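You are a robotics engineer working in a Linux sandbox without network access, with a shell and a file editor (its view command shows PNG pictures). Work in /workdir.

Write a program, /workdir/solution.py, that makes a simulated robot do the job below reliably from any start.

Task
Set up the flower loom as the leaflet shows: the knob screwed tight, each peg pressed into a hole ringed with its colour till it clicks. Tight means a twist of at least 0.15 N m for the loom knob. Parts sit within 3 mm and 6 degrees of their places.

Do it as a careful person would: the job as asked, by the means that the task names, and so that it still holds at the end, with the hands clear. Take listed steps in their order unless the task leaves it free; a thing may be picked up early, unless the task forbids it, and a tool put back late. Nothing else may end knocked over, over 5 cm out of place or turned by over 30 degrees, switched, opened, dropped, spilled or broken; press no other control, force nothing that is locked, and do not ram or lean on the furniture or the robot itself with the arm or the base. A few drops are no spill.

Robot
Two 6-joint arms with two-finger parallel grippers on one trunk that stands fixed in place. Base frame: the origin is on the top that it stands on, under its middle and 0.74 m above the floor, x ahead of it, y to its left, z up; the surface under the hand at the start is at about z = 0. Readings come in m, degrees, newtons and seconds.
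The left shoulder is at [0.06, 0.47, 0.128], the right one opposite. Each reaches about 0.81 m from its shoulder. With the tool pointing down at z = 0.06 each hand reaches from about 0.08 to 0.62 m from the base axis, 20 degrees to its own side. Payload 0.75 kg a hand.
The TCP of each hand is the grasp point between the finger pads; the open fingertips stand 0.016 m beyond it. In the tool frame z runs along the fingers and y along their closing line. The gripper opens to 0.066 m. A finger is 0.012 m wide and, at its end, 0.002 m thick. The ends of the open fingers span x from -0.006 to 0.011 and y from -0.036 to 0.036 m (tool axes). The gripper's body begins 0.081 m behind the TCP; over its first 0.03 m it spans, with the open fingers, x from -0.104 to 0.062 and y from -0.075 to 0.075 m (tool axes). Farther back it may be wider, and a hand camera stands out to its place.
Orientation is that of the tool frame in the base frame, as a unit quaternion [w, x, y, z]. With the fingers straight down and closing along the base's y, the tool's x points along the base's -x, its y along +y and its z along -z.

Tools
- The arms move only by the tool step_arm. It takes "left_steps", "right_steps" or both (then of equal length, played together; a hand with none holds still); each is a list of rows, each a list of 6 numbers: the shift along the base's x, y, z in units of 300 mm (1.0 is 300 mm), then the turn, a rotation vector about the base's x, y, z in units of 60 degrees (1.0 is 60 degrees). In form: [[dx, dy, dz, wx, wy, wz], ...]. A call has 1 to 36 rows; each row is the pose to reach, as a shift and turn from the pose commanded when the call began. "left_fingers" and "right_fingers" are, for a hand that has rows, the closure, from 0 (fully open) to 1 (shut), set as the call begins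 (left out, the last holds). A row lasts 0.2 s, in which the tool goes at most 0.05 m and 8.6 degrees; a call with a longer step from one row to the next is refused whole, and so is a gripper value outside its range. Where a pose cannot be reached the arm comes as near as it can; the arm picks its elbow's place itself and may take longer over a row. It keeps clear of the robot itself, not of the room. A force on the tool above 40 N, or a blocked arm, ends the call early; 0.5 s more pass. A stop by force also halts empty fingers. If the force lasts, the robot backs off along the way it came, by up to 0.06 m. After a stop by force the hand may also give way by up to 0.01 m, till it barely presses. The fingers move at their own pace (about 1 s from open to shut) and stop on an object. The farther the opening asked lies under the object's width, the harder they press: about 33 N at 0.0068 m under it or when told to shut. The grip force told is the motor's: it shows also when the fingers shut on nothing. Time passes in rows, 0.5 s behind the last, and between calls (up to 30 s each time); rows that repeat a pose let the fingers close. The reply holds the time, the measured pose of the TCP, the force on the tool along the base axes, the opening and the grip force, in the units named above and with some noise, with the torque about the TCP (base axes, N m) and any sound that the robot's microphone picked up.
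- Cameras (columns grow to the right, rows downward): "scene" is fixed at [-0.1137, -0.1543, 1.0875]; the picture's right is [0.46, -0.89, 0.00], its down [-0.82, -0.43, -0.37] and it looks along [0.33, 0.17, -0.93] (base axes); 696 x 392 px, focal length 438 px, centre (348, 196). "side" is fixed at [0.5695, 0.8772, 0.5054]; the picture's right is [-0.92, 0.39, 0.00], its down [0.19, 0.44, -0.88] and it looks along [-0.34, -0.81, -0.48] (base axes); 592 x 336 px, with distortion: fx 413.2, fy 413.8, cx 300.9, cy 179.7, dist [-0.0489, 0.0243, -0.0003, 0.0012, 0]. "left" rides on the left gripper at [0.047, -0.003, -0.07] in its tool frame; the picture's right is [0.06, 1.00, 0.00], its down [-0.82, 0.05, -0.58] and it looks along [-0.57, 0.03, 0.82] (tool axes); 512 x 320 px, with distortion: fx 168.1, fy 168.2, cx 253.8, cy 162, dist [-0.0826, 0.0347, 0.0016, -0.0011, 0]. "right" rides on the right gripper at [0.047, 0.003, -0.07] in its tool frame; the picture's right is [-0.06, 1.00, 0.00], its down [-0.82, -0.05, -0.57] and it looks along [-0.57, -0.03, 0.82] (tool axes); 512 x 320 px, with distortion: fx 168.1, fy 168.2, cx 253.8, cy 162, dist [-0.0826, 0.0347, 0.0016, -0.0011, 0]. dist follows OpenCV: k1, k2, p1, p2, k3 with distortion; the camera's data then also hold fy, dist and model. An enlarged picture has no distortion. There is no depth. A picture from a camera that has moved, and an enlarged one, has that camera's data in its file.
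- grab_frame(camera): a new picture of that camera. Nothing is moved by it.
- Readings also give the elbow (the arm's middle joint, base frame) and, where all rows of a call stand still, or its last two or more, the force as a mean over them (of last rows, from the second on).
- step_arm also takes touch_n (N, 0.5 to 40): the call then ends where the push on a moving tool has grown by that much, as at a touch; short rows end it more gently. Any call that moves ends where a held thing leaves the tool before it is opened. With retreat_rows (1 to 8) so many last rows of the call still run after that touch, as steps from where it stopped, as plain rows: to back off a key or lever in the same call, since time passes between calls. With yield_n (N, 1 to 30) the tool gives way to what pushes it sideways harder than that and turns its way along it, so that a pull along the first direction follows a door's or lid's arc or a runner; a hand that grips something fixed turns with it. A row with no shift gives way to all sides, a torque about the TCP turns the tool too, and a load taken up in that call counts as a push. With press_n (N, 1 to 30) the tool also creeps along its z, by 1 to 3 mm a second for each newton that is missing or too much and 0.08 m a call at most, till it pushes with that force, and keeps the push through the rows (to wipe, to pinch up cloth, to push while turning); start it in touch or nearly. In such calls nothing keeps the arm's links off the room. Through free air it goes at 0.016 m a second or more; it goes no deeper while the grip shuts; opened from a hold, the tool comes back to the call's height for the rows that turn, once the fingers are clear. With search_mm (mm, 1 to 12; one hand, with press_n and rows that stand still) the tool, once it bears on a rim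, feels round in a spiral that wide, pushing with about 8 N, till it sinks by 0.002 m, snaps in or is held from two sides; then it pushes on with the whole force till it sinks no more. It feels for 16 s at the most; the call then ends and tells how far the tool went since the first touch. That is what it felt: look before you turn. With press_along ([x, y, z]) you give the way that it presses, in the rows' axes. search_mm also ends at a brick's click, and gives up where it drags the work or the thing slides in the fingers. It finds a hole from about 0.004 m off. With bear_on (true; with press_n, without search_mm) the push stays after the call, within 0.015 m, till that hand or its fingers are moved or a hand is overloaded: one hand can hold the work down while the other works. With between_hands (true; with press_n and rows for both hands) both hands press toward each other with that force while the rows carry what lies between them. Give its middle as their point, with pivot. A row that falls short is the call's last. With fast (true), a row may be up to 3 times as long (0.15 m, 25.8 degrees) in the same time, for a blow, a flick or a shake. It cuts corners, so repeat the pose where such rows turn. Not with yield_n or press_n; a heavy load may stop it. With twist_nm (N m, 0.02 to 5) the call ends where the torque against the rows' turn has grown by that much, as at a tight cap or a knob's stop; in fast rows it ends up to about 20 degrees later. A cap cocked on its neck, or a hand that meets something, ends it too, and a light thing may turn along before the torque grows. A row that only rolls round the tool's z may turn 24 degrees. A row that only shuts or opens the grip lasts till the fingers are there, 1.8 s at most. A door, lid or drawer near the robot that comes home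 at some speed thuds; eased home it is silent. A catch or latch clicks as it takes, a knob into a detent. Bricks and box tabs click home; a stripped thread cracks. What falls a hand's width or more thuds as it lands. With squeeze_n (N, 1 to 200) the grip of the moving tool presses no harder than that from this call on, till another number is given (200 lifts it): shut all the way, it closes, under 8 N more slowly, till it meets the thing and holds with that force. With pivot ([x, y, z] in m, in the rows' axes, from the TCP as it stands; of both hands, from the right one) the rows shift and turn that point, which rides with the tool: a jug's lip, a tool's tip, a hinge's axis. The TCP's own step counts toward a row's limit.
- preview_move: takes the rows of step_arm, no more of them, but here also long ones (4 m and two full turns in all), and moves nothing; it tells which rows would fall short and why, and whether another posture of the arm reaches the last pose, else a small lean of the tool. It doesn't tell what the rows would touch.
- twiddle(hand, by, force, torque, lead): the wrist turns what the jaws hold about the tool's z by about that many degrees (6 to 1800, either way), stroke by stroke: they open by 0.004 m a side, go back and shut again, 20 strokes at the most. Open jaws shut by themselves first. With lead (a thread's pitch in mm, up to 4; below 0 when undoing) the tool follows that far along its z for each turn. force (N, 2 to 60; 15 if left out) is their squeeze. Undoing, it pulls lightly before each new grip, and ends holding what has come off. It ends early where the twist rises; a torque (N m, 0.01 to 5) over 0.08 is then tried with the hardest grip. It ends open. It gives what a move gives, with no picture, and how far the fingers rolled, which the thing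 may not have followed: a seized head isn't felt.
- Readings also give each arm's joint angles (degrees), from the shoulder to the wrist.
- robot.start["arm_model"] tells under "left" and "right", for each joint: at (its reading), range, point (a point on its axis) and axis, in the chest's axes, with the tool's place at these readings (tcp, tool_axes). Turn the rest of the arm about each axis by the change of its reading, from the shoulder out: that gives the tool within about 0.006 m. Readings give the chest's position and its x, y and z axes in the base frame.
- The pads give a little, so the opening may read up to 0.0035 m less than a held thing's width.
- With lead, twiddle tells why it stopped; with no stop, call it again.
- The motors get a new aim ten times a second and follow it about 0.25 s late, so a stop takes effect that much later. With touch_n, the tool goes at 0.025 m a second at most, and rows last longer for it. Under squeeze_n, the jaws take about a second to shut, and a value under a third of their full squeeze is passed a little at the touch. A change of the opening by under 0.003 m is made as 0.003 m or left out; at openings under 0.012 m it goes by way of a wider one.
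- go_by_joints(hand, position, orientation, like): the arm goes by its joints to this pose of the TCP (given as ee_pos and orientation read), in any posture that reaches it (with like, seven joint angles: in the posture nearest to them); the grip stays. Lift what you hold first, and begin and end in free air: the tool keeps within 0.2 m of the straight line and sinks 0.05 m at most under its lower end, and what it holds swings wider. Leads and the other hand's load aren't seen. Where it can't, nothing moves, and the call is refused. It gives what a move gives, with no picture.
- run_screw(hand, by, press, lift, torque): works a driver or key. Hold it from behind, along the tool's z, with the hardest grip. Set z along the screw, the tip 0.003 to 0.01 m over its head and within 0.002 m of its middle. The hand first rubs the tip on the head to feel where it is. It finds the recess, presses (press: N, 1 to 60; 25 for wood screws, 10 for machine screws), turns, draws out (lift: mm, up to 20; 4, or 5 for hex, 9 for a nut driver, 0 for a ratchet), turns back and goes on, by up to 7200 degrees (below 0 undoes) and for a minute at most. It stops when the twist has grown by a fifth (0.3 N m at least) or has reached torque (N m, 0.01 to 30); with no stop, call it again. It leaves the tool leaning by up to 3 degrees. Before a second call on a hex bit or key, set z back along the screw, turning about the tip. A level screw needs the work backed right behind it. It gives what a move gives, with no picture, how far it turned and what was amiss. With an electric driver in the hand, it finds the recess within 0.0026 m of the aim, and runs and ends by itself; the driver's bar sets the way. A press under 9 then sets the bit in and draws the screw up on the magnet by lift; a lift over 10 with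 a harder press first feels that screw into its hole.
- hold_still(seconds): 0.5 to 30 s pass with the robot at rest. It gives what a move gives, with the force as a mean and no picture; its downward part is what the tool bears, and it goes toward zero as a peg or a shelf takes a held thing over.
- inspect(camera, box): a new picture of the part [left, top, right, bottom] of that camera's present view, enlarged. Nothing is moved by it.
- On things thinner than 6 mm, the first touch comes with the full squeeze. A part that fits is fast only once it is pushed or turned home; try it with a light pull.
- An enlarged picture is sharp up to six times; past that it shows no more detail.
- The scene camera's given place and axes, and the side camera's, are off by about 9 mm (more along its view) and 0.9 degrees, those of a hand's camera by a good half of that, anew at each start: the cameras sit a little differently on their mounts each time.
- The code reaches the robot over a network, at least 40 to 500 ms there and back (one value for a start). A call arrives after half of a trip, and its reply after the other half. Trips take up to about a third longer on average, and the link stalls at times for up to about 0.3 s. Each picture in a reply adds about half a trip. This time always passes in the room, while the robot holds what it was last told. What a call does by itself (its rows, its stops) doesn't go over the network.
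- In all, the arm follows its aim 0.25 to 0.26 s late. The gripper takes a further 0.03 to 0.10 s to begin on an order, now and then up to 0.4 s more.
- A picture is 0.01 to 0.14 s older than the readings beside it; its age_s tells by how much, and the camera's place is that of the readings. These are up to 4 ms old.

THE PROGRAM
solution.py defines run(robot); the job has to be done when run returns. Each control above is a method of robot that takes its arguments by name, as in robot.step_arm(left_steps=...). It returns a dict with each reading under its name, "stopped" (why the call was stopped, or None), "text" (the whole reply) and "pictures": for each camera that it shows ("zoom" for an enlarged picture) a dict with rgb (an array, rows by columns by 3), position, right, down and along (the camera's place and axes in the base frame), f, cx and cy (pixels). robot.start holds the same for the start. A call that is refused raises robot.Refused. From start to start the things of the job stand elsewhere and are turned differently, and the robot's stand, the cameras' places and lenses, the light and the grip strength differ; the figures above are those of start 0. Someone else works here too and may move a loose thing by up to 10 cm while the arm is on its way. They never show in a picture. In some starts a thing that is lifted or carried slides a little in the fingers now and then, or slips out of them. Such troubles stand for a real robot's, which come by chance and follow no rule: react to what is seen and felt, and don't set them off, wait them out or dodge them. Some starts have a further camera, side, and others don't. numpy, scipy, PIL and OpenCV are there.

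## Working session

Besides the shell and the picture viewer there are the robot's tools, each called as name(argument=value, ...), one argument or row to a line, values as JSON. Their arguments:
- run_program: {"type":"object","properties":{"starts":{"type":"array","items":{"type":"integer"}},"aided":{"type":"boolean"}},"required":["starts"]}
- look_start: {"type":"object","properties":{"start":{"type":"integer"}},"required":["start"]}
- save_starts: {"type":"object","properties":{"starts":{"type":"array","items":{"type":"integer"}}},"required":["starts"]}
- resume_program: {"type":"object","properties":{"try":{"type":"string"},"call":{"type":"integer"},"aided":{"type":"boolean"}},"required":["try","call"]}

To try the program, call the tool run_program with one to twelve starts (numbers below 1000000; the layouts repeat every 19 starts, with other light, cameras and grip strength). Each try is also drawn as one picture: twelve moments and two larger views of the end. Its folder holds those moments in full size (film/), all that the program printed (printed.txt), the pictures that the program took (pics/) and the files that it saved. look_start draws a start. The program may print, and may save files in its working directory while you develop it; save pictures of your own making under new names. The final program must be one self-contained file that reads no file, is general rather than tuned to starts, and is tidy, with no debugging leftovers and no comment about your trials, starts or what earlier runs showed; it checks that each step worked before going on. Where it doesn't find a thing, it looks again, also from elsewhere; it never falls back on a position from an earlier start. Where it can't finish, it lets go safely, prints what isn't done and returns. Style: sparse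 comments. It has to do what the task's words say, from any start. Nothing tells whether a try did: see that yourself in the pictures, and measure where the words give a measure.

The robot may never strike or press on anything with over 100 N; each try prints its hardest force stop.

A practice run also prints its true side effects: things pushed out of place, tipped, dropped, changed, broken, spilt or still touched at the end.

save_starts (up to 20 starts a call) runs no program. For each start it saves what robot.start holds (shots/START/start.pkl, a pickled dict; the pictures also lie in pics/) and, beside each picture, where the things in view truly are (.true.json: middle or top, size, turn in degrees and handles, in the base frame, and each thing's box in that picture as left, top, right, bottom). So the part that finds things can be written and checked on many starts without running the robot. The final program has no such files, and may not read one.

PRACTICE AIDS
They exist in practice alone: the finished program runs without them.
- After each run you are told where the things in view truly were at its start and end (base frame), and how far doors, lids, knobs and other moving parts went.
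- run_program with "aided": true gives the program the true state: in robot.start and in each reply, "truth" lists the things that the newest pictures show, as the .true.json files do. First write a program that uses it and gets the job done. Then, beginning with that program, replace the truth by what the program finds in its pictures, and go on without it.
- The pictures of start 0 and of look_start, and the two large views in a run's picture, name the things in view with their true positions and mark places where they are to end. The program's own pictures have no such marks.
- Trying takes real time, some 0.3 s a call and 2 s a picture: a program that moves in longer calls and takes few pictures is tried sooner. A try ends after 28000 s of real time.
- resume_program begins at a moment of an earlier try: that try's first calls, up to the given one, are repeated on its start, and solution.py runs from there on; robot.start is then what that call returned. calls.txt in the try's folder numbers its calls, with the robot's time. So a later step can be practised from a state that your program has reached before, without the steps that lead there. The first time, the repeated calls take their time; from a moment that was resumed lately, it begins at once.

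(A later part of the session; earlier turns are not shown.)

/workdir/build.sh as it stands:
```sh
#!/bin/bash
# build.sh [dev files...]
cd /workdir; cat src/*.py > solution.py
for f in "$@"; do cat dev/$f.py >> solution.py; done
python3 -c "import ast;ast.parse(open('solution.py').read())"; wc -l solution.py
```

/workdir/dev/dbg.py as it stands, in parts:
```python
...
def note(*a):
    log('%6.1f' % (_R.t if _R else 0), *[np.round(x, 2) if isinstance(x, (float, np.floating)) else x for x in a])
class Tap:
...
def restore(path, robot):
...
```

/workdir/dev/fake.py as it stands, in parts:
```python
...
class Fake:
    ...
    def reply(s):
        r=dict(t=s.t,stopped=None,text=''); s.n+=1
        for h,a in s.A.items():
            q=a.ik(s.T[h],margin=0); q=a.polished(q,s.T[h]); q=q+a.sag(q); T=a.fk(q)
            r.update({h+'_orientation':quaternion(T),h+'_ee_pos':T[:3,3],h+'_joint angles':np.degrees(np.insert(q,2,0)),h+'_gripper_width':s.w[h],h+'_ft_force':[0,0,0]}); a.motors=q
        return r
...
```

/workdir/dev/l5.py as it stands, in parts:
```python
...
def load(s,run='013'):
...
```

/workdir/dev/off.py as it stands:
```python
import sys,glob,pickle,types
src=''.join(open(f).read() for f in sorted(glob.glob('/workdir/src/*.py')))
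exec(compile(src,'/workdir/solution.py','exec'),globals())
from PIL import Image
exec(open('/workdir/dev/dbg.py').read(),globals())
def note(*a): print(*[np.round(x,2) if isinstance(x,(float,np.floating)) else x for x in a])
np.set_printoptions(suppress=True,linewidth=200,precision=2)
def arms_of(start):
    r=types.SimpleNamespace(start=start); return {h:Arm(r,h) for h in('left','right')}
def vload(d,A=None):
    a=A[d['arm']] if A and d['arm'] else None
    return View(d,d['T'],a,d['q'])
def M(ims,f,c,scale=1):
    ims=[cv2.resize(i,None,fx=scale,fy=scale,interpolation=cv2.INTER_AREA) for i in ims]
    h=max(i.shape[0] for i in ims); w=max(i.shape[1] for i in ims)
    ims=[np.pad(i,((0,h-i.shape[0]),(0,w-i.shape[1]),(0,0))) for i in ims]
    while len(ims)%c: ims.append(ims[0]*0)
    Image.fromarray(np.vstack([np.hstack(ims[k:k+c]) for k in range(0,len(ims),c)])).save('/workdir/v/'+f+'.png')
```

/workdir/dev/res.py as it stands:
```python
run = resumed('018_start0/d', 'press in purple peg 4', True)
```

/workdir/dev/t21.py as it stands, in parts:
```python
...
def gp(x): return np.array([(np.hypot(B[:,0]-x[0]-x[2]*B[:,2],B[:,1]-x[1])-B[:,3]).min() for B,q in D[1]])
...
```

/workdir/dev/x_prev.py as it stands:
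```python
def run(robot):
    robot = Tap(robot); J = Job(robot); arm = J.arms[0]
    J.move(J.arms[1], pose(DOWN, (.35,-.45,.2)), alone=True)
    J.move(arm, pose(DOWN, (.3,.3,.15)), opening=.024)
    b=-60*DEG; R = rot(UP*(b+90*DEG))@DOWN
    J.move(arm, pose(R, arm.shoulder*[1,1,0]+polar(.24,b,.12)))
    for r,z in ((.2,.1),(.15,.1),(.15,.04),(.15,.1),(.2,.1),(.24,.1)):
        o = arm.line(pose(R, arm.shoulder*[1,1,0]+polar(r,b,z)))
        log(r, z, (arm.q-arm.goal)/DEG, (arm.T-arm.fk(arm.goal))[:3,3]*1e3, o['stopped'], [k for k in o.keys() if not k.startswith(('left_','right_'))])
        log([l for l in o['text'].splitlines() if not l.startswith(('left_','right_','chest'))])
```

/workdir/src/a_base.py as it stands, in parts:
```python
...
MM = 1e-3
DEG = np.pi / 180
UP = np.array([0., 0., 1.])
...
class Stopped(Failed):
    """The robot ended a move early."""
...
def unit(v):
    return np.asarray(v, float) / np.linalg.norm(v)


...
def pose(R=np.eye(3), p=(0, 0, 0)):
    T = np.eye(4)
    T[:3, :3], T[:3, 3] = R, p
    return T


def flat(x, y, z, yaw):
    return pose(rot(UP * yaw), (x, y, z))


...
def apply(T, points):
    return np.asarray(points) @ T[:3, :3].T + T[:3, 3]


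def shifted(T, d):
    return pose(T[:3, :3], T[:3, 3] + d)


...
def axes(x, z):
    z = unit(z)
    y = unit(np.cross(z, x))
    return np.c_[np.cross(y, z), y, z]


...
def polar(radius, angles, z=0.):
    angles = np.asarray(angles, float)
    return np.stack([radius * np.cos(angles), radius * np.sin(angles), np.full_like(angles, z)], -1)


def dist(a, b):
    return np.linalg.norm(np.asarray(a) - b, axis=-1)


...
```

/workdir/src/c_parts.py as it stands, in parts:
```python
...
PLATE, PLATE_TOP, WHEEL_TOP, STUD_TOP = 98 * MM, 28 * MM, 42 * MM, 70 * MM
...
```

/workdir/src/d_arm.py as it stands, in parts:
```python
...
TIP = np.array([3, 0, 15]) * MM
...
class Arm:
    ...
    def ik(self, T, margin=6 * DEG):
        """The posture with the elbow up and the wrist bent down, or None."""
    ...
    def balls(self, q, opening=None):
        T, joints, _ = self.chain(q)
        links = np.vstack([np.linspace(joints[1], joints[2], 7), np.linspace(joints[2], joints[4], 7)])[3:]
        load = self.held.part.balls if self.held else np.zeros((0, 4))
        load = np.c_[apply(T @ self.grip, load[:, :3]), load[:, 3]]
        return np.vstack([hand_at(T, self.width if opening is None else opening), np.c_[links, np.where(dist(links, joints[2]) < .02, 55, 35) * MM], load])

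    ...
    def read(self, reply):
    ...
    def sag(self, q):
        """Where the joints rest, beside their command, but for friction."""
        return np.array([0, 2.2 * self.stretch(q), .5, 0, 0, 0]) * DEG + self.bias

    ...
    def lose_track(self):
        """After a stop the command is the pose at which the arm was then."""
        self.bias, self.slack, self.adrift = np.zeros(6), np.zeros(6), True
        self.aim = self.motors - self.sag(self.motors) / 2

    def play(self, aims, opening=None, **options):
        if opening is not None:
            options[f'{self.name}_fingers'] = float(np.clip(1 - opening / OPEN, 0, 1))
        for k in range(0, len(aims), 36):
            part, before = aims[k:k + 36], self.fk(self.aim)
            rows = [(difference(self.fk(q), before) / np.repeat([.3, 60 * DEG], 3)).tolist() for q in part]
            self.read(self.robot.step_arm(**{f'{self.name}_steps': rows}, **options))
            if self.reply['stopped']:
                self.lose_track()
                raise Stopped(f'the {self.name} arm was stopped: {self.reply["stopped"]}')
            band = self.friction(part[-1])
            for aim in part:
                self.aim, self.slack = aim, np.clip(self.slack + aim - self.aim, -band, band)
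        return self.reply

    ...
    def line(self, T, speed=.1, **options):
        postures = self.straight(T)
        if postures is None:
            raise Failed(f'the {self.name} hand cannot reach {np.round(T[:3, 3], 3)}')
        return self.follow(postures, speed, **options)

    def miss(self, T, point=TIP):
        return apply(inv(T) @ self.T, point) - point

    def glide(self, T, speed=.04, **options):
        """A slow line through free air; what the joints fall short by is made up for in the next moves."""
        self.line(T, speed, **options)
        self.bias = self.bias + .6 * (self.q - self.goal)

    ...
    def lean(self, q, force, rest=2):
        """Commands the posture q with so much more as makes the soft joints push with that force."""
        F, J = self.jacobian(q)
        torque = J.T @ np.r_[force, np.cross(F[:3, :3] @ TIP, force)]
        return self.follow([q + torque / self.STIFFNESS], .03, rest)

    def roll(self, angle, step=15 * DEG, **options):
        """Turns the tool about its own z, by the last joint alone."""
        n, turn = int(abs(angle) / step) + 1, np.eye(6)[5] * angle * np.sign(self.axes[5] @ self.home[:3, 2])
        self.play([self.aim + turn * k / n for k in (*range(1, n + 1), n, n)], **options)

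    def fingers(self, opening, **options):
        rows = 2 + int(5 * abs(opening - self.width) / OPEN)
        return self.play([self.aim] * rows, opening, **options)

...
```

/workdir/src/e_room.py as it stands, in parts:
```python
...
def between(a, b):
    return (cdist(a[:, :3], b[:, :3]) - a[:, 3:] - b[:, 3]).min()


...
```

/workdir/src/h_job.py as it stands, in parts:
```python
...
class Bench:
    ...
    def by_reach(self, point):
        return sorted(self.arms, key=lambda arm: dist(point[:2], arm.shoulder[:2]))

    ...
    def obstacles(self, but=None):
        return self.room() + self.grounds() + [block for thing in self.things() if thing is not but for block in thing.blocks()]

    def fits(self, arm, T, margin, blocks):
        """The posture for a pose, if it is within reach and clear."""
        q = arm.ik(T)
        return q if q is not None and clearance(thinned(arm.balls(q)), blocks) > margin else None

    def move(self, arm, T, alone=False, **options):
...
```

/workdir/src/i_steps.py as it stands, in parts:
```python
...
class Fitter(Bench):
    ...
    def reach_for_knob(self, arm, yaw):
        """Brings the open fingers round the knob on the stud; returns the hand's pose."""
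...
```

run_program(
  starts=[1],
)

```text
start 1: the program ran to its end; ended at 24 s after 11 calls; force stops 0; side effects: none; picture: runs/027_start1/film.png
truly, at the start (base frame, m): loom base middle [0.293, -0.001, 0.035], turned 27.0 degrees; loom ring middle [0.413, 0.32, 0.013], turned -90.0 degrees; loom disc middle [0.421, -0.233, 0.021], turned -147.0 degrees; loom knob middle [0.24, -0.405, 0.013], turned -12.0 degrees; loom peg middle [0.147, -0.26, 0.006], turned 47.0 degrees; loom peg middle [0.285, 0.207, 0.01], turned -76.0 degrees; loom peg middle [0.202, 0.239, 0.006], turned 165.0 degrees; loom peg middle [0.491, -0.355, 0.012], turned 61.0 degrees; loom peg middle [0.24, 0.392, 0.032], turned -90.0 degrees; loom peg middle [0.255, -0.194, 0.012], turned 86.0 degrees; loom peg middle [0.5, -0.398, 0.01], turned -84.0 degrees; loom peg middle [0.297, 0.433, 0.009], turned 135.0 degrees; loom peg middle [0.087, 0.202, 0.006], turned -17.0 degrees; loom peg middle [0.325, -0.176, 0.008], turned 100.0 degrees; loom peg middle [0.258, 0.35, 0.03], turned 91.0 degrees; loom peg middle [0.199, -0.29, 0.006], turned 76.0 degrees
truly, at the end (base frame, m): loom base middle [0.293, -0.001, 0.035], turned 27.0 degrees; loom ring middle [0.413, 0.32, 0.013], turned -90.0 degrees; loom disc middle [0.421, -0.233, 0.021], turned -147.0 degrees; loom knob middle [0.24, -0.405, 0.013], turned -12.0 degrees; loom peg middle [0.147, -0.26, 0.006], turned 47.0 degrees; loom peg middle [0.285, 0.207, 0.01], turned -76.0 degrees; loom peg middle [0.202, 0.239, 0.006], turned 165.0 degrees; loom peg middle [0.491, -0.355, 0.012], turned 61.0 degrees; loom peg middle [0.24, 0.392, 0.032], turned -90.0 degrees; loom peg middle [0.255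, -0.194, 0.012], turned 86.0 degrees; loom peg middle [0.5, -0.398, 0.01], turned -84.0 degrees; loom peg middle [0.297, 0.433, 0.009], turned 135.0 degrees; loom peg middle [0.087, 0.202, 0.006], turned -17.0 degrees; loom peg middle [0.325, -0.176, 0.008], turned 100.0 degrees; loom peg middle [0.258, 0.35, 0.03], turned 91.0 degrees; loom peg middle [0.199, -0.29, 0.006], turned 76.0 degrees
```

```bash
cd /workdir && cut -c1-600 runs/027_start1/log.txt
```

```text
0.2 0.1 [ 0.2 -0.2 -0.2 -0.   0.4 -0. ] [-0.5 -0.2  1.6] None ['stopped', 'text', 't', "left joints allow a turn about the tool's z of", 'chest position', 'chest axes', 'pictures']
['t: 13.4', "left joints allow a turn about the tool's z of: [260.0, -80.0]"]
0.15 0.1 [-0.2 -0.2  0.2  0.  -0.6 -0.3] [ 0.9 -0.8 -0.6] None ['stopped', 'text', 't', "left joints allow a turn about the tool's z of", 'chest position', 'chest axes', 'pictures']
['t: 15.4', "left joints allow a turn about the tool's z of: [260.0, -80.0]"]
0.15 0.04 [ 0.1  0.2 -0.1  0.1 -0.2 -0.1] [ 0.4 -1.4  0.1] None ['stopped', 'text', 't', "left joints allow a turn about the tool's z of", 'chest position', 'chest axes', 'pictures']
['t: 17.6', "left joints allow a turn about the tool's z of: [20.0, 0.0]"]
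0.15 0.1 [ 0.1  0.1 -0.1  0.1 -0.1 -0.2] [ 0.1 -1.2  0.5] None ['stopped', 'text', 't', "left joints allow a turn about the tool's z of", 'chest position', 'chest axes', 'pictures']
['t: 19.9', "left joints allow a turn about the tool's z of: [260.0, -80.0]"]
0.2 0.1 [-0.   0.3 -0.2  0.1  0.1 -0.1] [ 0.2 -0.7 -0.2] None ['stopped', 'text', 't', "left joints allow a turn about the tool's z of", 'chest position', 'chest axes', 'pictures']
['t: 22.0', "left joints allow a turn about the tool's z of: [260.0, -80.0]"]
0.24 0.1 [-0.2  0.3 -0.4  0.1  0.3 -0.3] [ 1.2 -0.7  0.7] None ['stopped', 'text', 't', "left joints allow a turn about the tool's z of", 'chest position', 'chest axes', 'pictures']
['t: 24.1', "left joints allow a turn about the tool's z of: [260.0, -80.0]"]
```

```bash
cd /workdir && sed -i 's/((.2,.1),(.15,.1),(.15,.04),(.15,.1),(.2,.1),(.24,.1))/((.2,.1),(.135,.1),(.135,.035),(.135,.1),(.2,.1),(.24,.1))/' dev/x_prev.py && ./build.sh dbg x_prev; cd dev; cat >> t21.py <<'E'
for x0 in ([-.06,0,0],[-.1,0,0],[-.04,-.03,0]):
    x=minimize(lambda x: np.abs(gp(x)-np.median(gp(x))).mean(),x0,method='Nelder-Mead',options=dict(initial_simplex=np.array([x0]+list(x0+np.eye(3)*.02)))).x
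    print(x*1e3, np.percentile(gp(x),[0,5,25,50,75,95,100])*1e3)
E
python3 t21.py | tail -3; cd ..; grep -B8 -A3 "arm was blocked" runs/024_start5/log.txt | cut -c1-200 | head -30
```

```text
2089 solution.py
[  38.34   35.93 -101.64] [-28.79 -23.6  -13.39  -8.27  -3.41  18.08  19.53]
[  70.53   40.38 -289.14] [-31.5  -27.98 -13.76 -11.29  -5.02  10.1   28.39]
[  53.04   43.23 -137.89] [-30.73 -25.41 -14.76 -11.64  -3.43  12.71  26.21]
2110.1 hover [-0.3 -0.3 -0.4] [-73.4 -67.7   5.4]
2129.4 take peg [ -0.9 -87.3 -74.7] width 18.5 [ -0.9 -87.3 -74.7]
2141.9 pegs red [189.1 466.7   9.8] [63.7 77.  -3.8] before 1
2141.9 plan shaft 18.0 (4, 0.8356658172258921) tool z [-18.4  10.4 -97.7]
2155.7 pegs red [ 97.1 337.6   6.1] [-74.  -67.3   1.3] teal [116.2 362.7   4. ] [98.7 16.3 -2. ] before 2
2155.7 plan shaft 18.0 (4, 1.3091403783796085) tool z [-14.9  14.5 -97.8]
2161.4 hover [-0.3 -0.1 -0.2] [-73.7 -67.5   3. ]
2189.7 take peg [-170.3  -52.8 -151.7] width 18.5 [-170.3  -52.8 -151.7]
2197.6 STOPPED step_arm stopped in row 19 (left hand): the arm was blocked (arm near the robot's body); the commanded pose is now the measured one
2197.6 FAILED Stopped("the left arm was stopped: stopped in row 19 (left hand): the arm was blocked (arm near the robot's body); the commanded pose is now the measured one")
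2293.2    trace 13 [12 12 12 12 12 11 12 12]
2293.2 studied ring [344.3  -7.5  41.4] 0.1 -30.54
2301.7 pegs teal [278.3 216.2  -3.8] [-99.7   7.6   3.3] before 1
```

run_program(
  starts=[1],
)

```text
start 1: the program ran to its end; ended at 24 s after 11 calls; force stops 0; side effects: none; picture: runs/028_start1/film.png
truly, at the start (base frame, m): loom base middle [0.293, -0.001, 0.035], turned 27.0 degrees; loom ring middle [0.413, 0.32, 0.013], turned -90.0 degrees; loom disc middle [0.421, -0.233, 0.021], turned -147.0 degrees; loom knob middle [0.24, -0.405, 0.013], turned -12.0 degrees; loom peg middle [0.147, -0.26, 0.006], turned 47.0 degrees; loom peg middle [0.285, 0.207, 0.01], turned -76.0 degrees; loom peg middle [0.202, 0.239, 0.006], turned 165.0 degrees; loom peg middle [0.491, -0.355, 0.012], turned 61.0 degrees; loom peg middle [0.24, 0.392, 0.032], turned -90.0 degrees; loom peg middle [0.255, -0.194, 0.012], turned 86.0 degrees; loom peg middle [0.5, -0.398, 0.01], turned -84.0 degrees; loom peg middle [0.297, 0.433, 0.009], turned 135.0 degrees; loom peg middle [0.087, 0.202, 0.006], turned -17.0 degrees; loom peg middle [0.325, -0.176, 0.008], turned 100.0 degrees; loom peg middle [0.258, 0.35, 0.03], turned 91.0 degrees; loom peg middle [0.199, -0.29, 0.006], turned 76.0 degrees
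truly, at the end (base frame, m): loom base middle [0.293, -0.001, 0.035], turned 27.0 degrees; loom ring middle [0.413, 0.32, 0.013], turned -90.0 degrees; loom disc middle [0.421, -0.233, 0.021], turned -147.0 degrees; loom knob middle [0.24, -0.405, 0.013], turned -12.0 degrees; loom peg middle [0.147, -0.26, 0.006], turned 47.0 degrees; loom peg middle [0.285, 0.207, 0.01], turned -76.0 degrees; loom peg middle [0.202, 0.239, 0.006], turned 165.0 degrees; loom peg middle [0.491, -0.355, 0.012], turned 61.0 degrees; loom peg middle [0.24, 0.392, 0.032], turned -90.0 degrees; loom peg middle [0.255, -0.194, 0.012], turned 86.0 degrees; loom peg middle [0.5, -0.398, 0.01], turned -84.0 degrees; loom peg middle [0.297, 0.433, 0.009], turned 135.0 degrees; loom peg middle [0.087, 0.202, 0.006], turned -17.0 degrees; loom peg middle [0.325, -0.176, 0.008], turned 100.0 degrees; loom peg middle [0.258, 0.35, 0.03], turned 91.0 degrees; loom peg middle [0.199, -0.29, 0.006], turned 76.0 degrees
```

```bash
cd /workdir && cut -c1-600 runs/028_start1/log.txt | sed 's/\[.stopped.*pictures.\]//'
```

```text
0.2 0.1 [ 0.1 -0.3 -0.1  0.   0.2  0.2] [-0.3 -0.3  1.6] None 
['t: 13.4', "left joints allow a turn about the tool's z of: [260.0, -80.0]"]
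0.135 0.1 [-0.1 -0.1  0.   0.1 -0.4 -0.1] [ 0.5 -1.2  0.1] None 
['t: 15.7', "left joints allow a turn about the tool's z of: [260.0, -80.0]"]
0.135 0.035 [-0.  -6.2 -5.5  0.1 11.5 -0.1] [ 0.9 -1.9 39.4] None 
['t: 17.2', "left hand out of reach, approached as far as the arm can: row 3 (row 3: the arm would meet the robot's body; short by 0.016 m and 0.0 degrees)", "left joints allow a turn about the tool's z of: [20.0, 0.0]"]
0.135 0.1 [ 0.1 -2.1 -6.8  0.1  8.7  0.1] [ 0.6 -2.3 39.7] None 
['t: 19.6', "left joints allow a turn about the tool's z of: [260.0, -80.0]"]
0.2 0.1 [-0.2 -2.6 -6.1  0.1  8.9 -0.3] [ 1.4 -1.2 39.1] None 
['t: 21.8', "left joints allow a turn about the tool's z of: [260.0, -80.0]"]
0.24 0.1 [-0.1 -2.9 -5.8  0.1  8.9 -0.2] [ 0.6 -0.8 40.5] None 
['t: 23.9', "left joints allow a turn about the tool's z of: [260.0, -80.0]"]
```

```bash
cd /workdir && python3 - <<'E'
p='src/d_arm.py'; s=open(p).read()
s=s.replace("""            if self.reply['stopped']:
                self.lose_track()
                raise Stopped(f'the {self.name} arm was stopped: {self.reply["stopped"]}')
""","""            if self.reply['stopped'] or 'out of reach' in self.reply['text']:
                self.lose_track()
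                raise Stopped(f'the {self.name} arm was stopped: {self.reply["stopped"] or "out of reach"}')
""")
s=s.replace("""        self.aim = self.motors - self.sag(self.motors) / 2
""","""        self.aim = self.motors - self.sag(self.motors) * (.5 if self.reply['stopped'] else 1)
""")
open(p,'w').write(s)
E
grep -h "saved knob" runs/024_start*/log.txt
cat > dev/x_knob.py <<'E'
def truth(J, tag):
    o = J.robot.grab_frame(camera='scene')
    note(tag, [(t['name'][5:], np.round(np.array(t['middle'])*1e3,1), t.get('turn', t.get('turn_deg'))) for t in o.get('truth', []) if t['name'] in ('loom base','loom knob')] or o.get('truth'))
def hold(self, arm):
    blocks = self.obstacles()
    corners = sorted(apply(self.base, polar(115*MM, np.arange(4)*np.pi/2+np.pi/4, PLATE_TOP)), key=lambda p: dist(p, arm.shoulder))
    for corner in corners[:2]:
        inward = unit(unit((self.base[:3,3]-corner)*[1,1,0]) + unit((corner-arm.shoulder)*[1,1,0]))
        R = axes(-UP, inward - UP)
        T = pose(R, corner - R @ TIP)
        q = self.fits(arm, shifted(T, UP*.03), .01, blocks)
        note('hold', corner*1e3, q if q is None else q/DEG)
        if q is not None: break
    self.move(arm, shifted(T, UP*.03), opening=0)
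    arm.glide(shifted(T, UP*.012))
    arm.line(T, .03)
    note('touch', (arm.T-T)[:3,3]*1e3, arm.force)
    arm.lean(arm.q, -15*UP)
    note('lean', (arm.T-T)[:3,3]*1e3, arm.force)
def run(robot):
    t = Tap(robot)
    import glob
    J = restore(PATH, t)
    self = J
    arm, stroke = self.by_reach(self.knob.middle)[0], 240 * DEG
    yaw = np.arctan2(*(self.knob.middle - arm.shoulder)[1::-1]) + stroke / 2
    truth(J, 'start')
    G = self.reach_for_knob(arm, yaw)
    other = self.other(arm)
    hold(self, other)
    note('gap', min(between(arm.balls(arm.ik(G @ flat(0,0,0,a))), other.balls(other.q)) for a in np.linspace(0, stroke, 13)))
    for k in range(14):
        try:
            if dist(arm.miss(G), 0) > 2 * MM: arm.glide(G)
            arm.fingers(0, squeeze_n=11)
            tw = []
            for _ in range(4):
                arm.roll(stroke/4); tw.append(arm.twist*100)
            note('stroke', k, arm.width*1e3, arm.reply[arm.name+'_finger_force'], (arm.T - G)[:3, 3] * 1e3, np.array(tw), arm.heard)
            arm.fingers(40*MM)
            arm.roll(-stroke, 20*DEG)
            truth(J, ' true')
        except Stopped:
            arm.fingers(40 * MM); arm.line(shifted(arm.T, UP * .03)); other.parked = True
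            G = self.reach_for_knob(arm, yaw)
    other.line(shifted(other.T, UP*.04))
E
echo "PATH='/workdir/runs/024_start1/knob.pkl'" > dev/res.py; ./build.sh dbg res x_knob; python3 -c "
import json;print(json.load(open('shots/1/pics/000_scene.true.json')).__repr__()[:600])"
```

```text
 327.8 saved knob call 195
 411.9 saved knob call 205
 337.0 saved knob call 182
 392.1 saved knob call 185
 421.7 saved knob call 242
 365.5 saved knob call 182
2126 solution.py
{'time_s': 0.0, 'things': [{'name': 'loom base', 'centre': [0.293, -0.001, 0.035], 'size': [0.196, 0.196, 0.07], 'yaw': 27.0, 'tilt': 0, 'foot_top_z': [0.0, 0.07], 'box': [317, 133, 404, 218]}, {'name': 'loom ring', 'centre': [0.413, 0.32, 0.013], 'size': [0.176, 0.176, 0.014], 'yaw': -90.0, 'tilt': 0, 'foot_top_z': [0.006, 0.02], 'box': [227, 83, 287, 142]}, {'name': 'loom disc', 'centre': [0.421, -0.233, 0.021], 'size': [0.112, 0.112, 0.03], 'yaw': -147.0, 'tilt': 0, 'foot_top_z': [0.006, 0.036], 'box': [429, 145, 463, 169]}, {'name': 'loom knob', 'centre': [0.24, -0.405, 0.013], 'size': [0.
```

```bash
cd /workdir && ls && wc -l src/*.py && cat build.sh res.sh lg.sh && cat dev/x_knob.py dev/res.py dev/dbg.py
```

```text
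build.sh
dev
lg.sh
mont.py
pic.py
pics
res.sh
runs
shots
solution.py
src
start0
v
  138 src/a_base.py
  120 src/b_view.py
  218 src/c_parts.py
  281 src/d_arm.py
   89 src/e_room.py
   45 src/f_calib.py
  210 src/g_find.py
  231 src/h_job.py
  277 src/i_steps.py
  273 src/j_pegs.py
  119 src/k_run.py
 2001 total
#!/bin/bash
# build.sh [dev files...]
cd /workdir; cat src/*.py > solution.py
for f in "$@"; do cat dev/$f.py >> solution.py; done
python3 -c "import ast;ast.parse(open('solution.py').read())"; wc -l solution.py
#!/bin/bash
# res.sh RUN/STATE [last step] [stop at failure]
cd /workdir; echo "run = resumed('$1', '${2:-none}', ${3:-False})" > dev/res.py; ./build.sh dbg res
grep -h "saved $(basename $1) " runs/$(dirname $1)/log.txt
#!/bin/bash
sed 's/np.float64//g; s/  */ /g; s/\[ /[/g; s/ \]/]/g' /workdir/runs/$1/log.txt | grep -v "${2:- trace}" | cut -c1-${3:-220}
def truth(J, tag):
    o = J.robot.grab_frame(camera='scene')
    note(tag, [(t['name'][5:], np.round(np.array(t['middle'])*1e3,1), t.get('turn', t.get('turn_deg'))) for t in o.get('truth', []) if t['name'] in ('loom base','loom knob')] or o.get('truth'))
def hold(self, arm):
    blocks = self.obstacles()
    corners = sorted(apply(self.base, polar(115*MM, np.arange(4)*np.pi/2+np.pi/4, PLATE_TOP)), key=lambda p: dist(p, arm.shoulder))
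    for corner in corners[:2]:
        inward = unit(unit((self.base[:3,3]-corner)*[1,1,0]) + unit((corner-arm.shoulder)*[1,1,0]))
        R = axes(-UP, inward - UP)
        T = pose(R, corner - R @ TIP)
        q = self.fits(arm, shifted(T, UP*.03), .01, blocks)
        note('hold', corner*1e3, q if q is None else q/DEG)
        if q is not None: break
    self.move(arm, shifted(T, UP*.03), opening=0)
    arm.glide(shifted(T, UP*.012))
    arm.line(T, .03)
    note('touch', (arm.T-T)[:3,3]*1e3, arm.force)
    arm.lean(arm.q, -15*UP)
    note('lean', (arm.T-T)[:3,3]*1e3, arm.force)
def run(robot):
    t = Tap(robot)
    import glob
    J = restore(PATH, t)
    self = J
    arm, stroke = self.by_reach(self.knob.middle)[0], 240 * DEG
    yaw = np.arctan2(*(self.knob.middle - arm.shoulder)[1::-1]) + stroke / 2
    truth(J, 'start')
    G = self.reach_for_knob(arm, yaw)
    other = self.other(arm)
    hold(self, other)
    note('gap', min(between(arm.balls(arm.ik(G @ flat(0,0,0,a))), other.balls(other.q)) for a in np.linspace(0, stroke, 13)))
    for k in range(14):
        try:
            if dist(arm.miss(G), 0) > 2 * MM: arm.glide(G)
            arm.fingers(0, squeeze_n=11)
            tw = []
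            for _ in range(4):
                arm.roll(stroke/4); tw.append(arm.twist*100)
            note('stroke', k, arm.width*1e3, arm.reply[arm.name+'_finger_force'], (arm.T - G)[:3, 3] * 1e3, np.array(tw), arm.heard)
            arm.fingers(40*MM)
            arm.roll(-stroke, 20*DEG)
            truth(J, ' true')
        except Stopped:
            arm.fingers(40 * MM); arm.line(shifted(arm.T, UP * .03)); other.parked = True
            G = self.reach_for_knob(arm, yaw)
    other.line(shifted(other.T, UP*.04))
PATH='/workdir/runs/024_start1/knob.pkl'
import pickle, time, os, json
from PIL import Image
np.set_printoptions(suppress=True, linewidth=200, precision=1)
_LOG = None
def log(*a):
    global _LOG
    if _LOG is None: _LOG = open('log.txt', 'w')
    print(*a, file=_LOG, flush=True)
def dump(name, obj):
    pickle.dump(obj, open(name + '.pkl', 'wb'))
def vdump(v):
    return dict(rgb=v.rgb, f=v.f, cx=v.centre[0], cy=v.centre[1], T=v.T, q=v.q, arm=v.arm.name if v.arm else None, hidden=v.hidden)
_R = None
def note(*a):
    log('%6.1f' % (_R.t if _R else 0), *[np.round(x, 2) if isinstance(x, (float, np.floating)) else x for x in a])
class Tap:
    def __init__(s, robot):
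        global _R
        s.r, s.t, s.n, s.start, s.Refused = robot, 0, 0, robot.start, robot.Refused; _R = s
    def __getattr__(s, k):
        def f(**kw):
            out = getattr(s.r, k)(**kw); s.n += 1; s.t = out.get('t', s.t)
            if out.get('stopped'): note('STOPPED', k, out['stopped'])
            return out
        return f
_CL = ('Arm', 'View', 'Thing', 'Bench', 'Fitter', 'Pegger', 'Job')
def _blank(c): return object.__new__(c)
def save(J, name):
    r = J.robot
    for o in [J] + J.arms: o.robot = None
    class P(pickle.Pickler):
        def persistent_id(s, o):
            if isinstance(o, (Wheel, Solid)): return 'part:' + o.name
            if isinstance(o, type) and o.__name__ in _CL: return 'class:' + o.__name__
            if o is _blank: return 'class:_blank'
        def reducer_override(s, o):
            if type(o).__name__ in _CL:
                d = dict(o.__dict__)
                if '_scores' in d: d['_scores'] = None
                return _blank, (type(o),), d
            return NotImplemented
    with open(name + '.pkl', 'wb') as f: P(f).dump(J)
    for o in [J] + J.arms: o.robot = r
    note('saved', name, 'call', r.n if r else None)
def restore(path, robot):
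    G = globals()
    class U(pickle.Unpickler):
        def persistent_load(s, k):
            t, n = k.split(':')
            return G[n.upper()] if t == 'part' else G.get('Job', G['Pegger']) if n in ('Bench', 'Fitter', 'Pegger') else G[n]
    J = U(open(path, 'rb')).load()
    for o in [J] + J.arms: o.robot = robot
    J.__dict__ = {**dict(known_meetings={}, strokes=0, unsure=False, calibrated=True, tight=False, checked=False), **J.__dict__}
    for t in J.things():
        t.tries = getattr(t, 'tries', 0)
    return J

import traceback
def explain(e):
    note('FAILED', repr(e))
    if not isinstance(e, Failed): log(traceback.format_exc())
    if STOP_AT_FAILURE: raise SystemExit
def checkpoint(J, name):
    J.sightings = J.tips = None
    save(J, name.replace('press in ', '').replace(' peg ', '').replace('put on the ', '').replace(' ', '_'))
    if name == LAST: raise SystemExit
STOP_AT_FAILURE, LAST = False, None
_run = globals().get('run')
def run(robot):
    try: _run(Tap(robot))
    except SystemExit: pass
def resumed(path, last=None, stop=False):
    def run(robot):
        global LAST, STOP_AT_FAILURE
        LAST, STOP_AT_FAILURE = last, stop
        try: restore('/workdir/runs/' + path + '.pkl', Tap(robot)).work()
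        except SystemExit: pass
    return run
```

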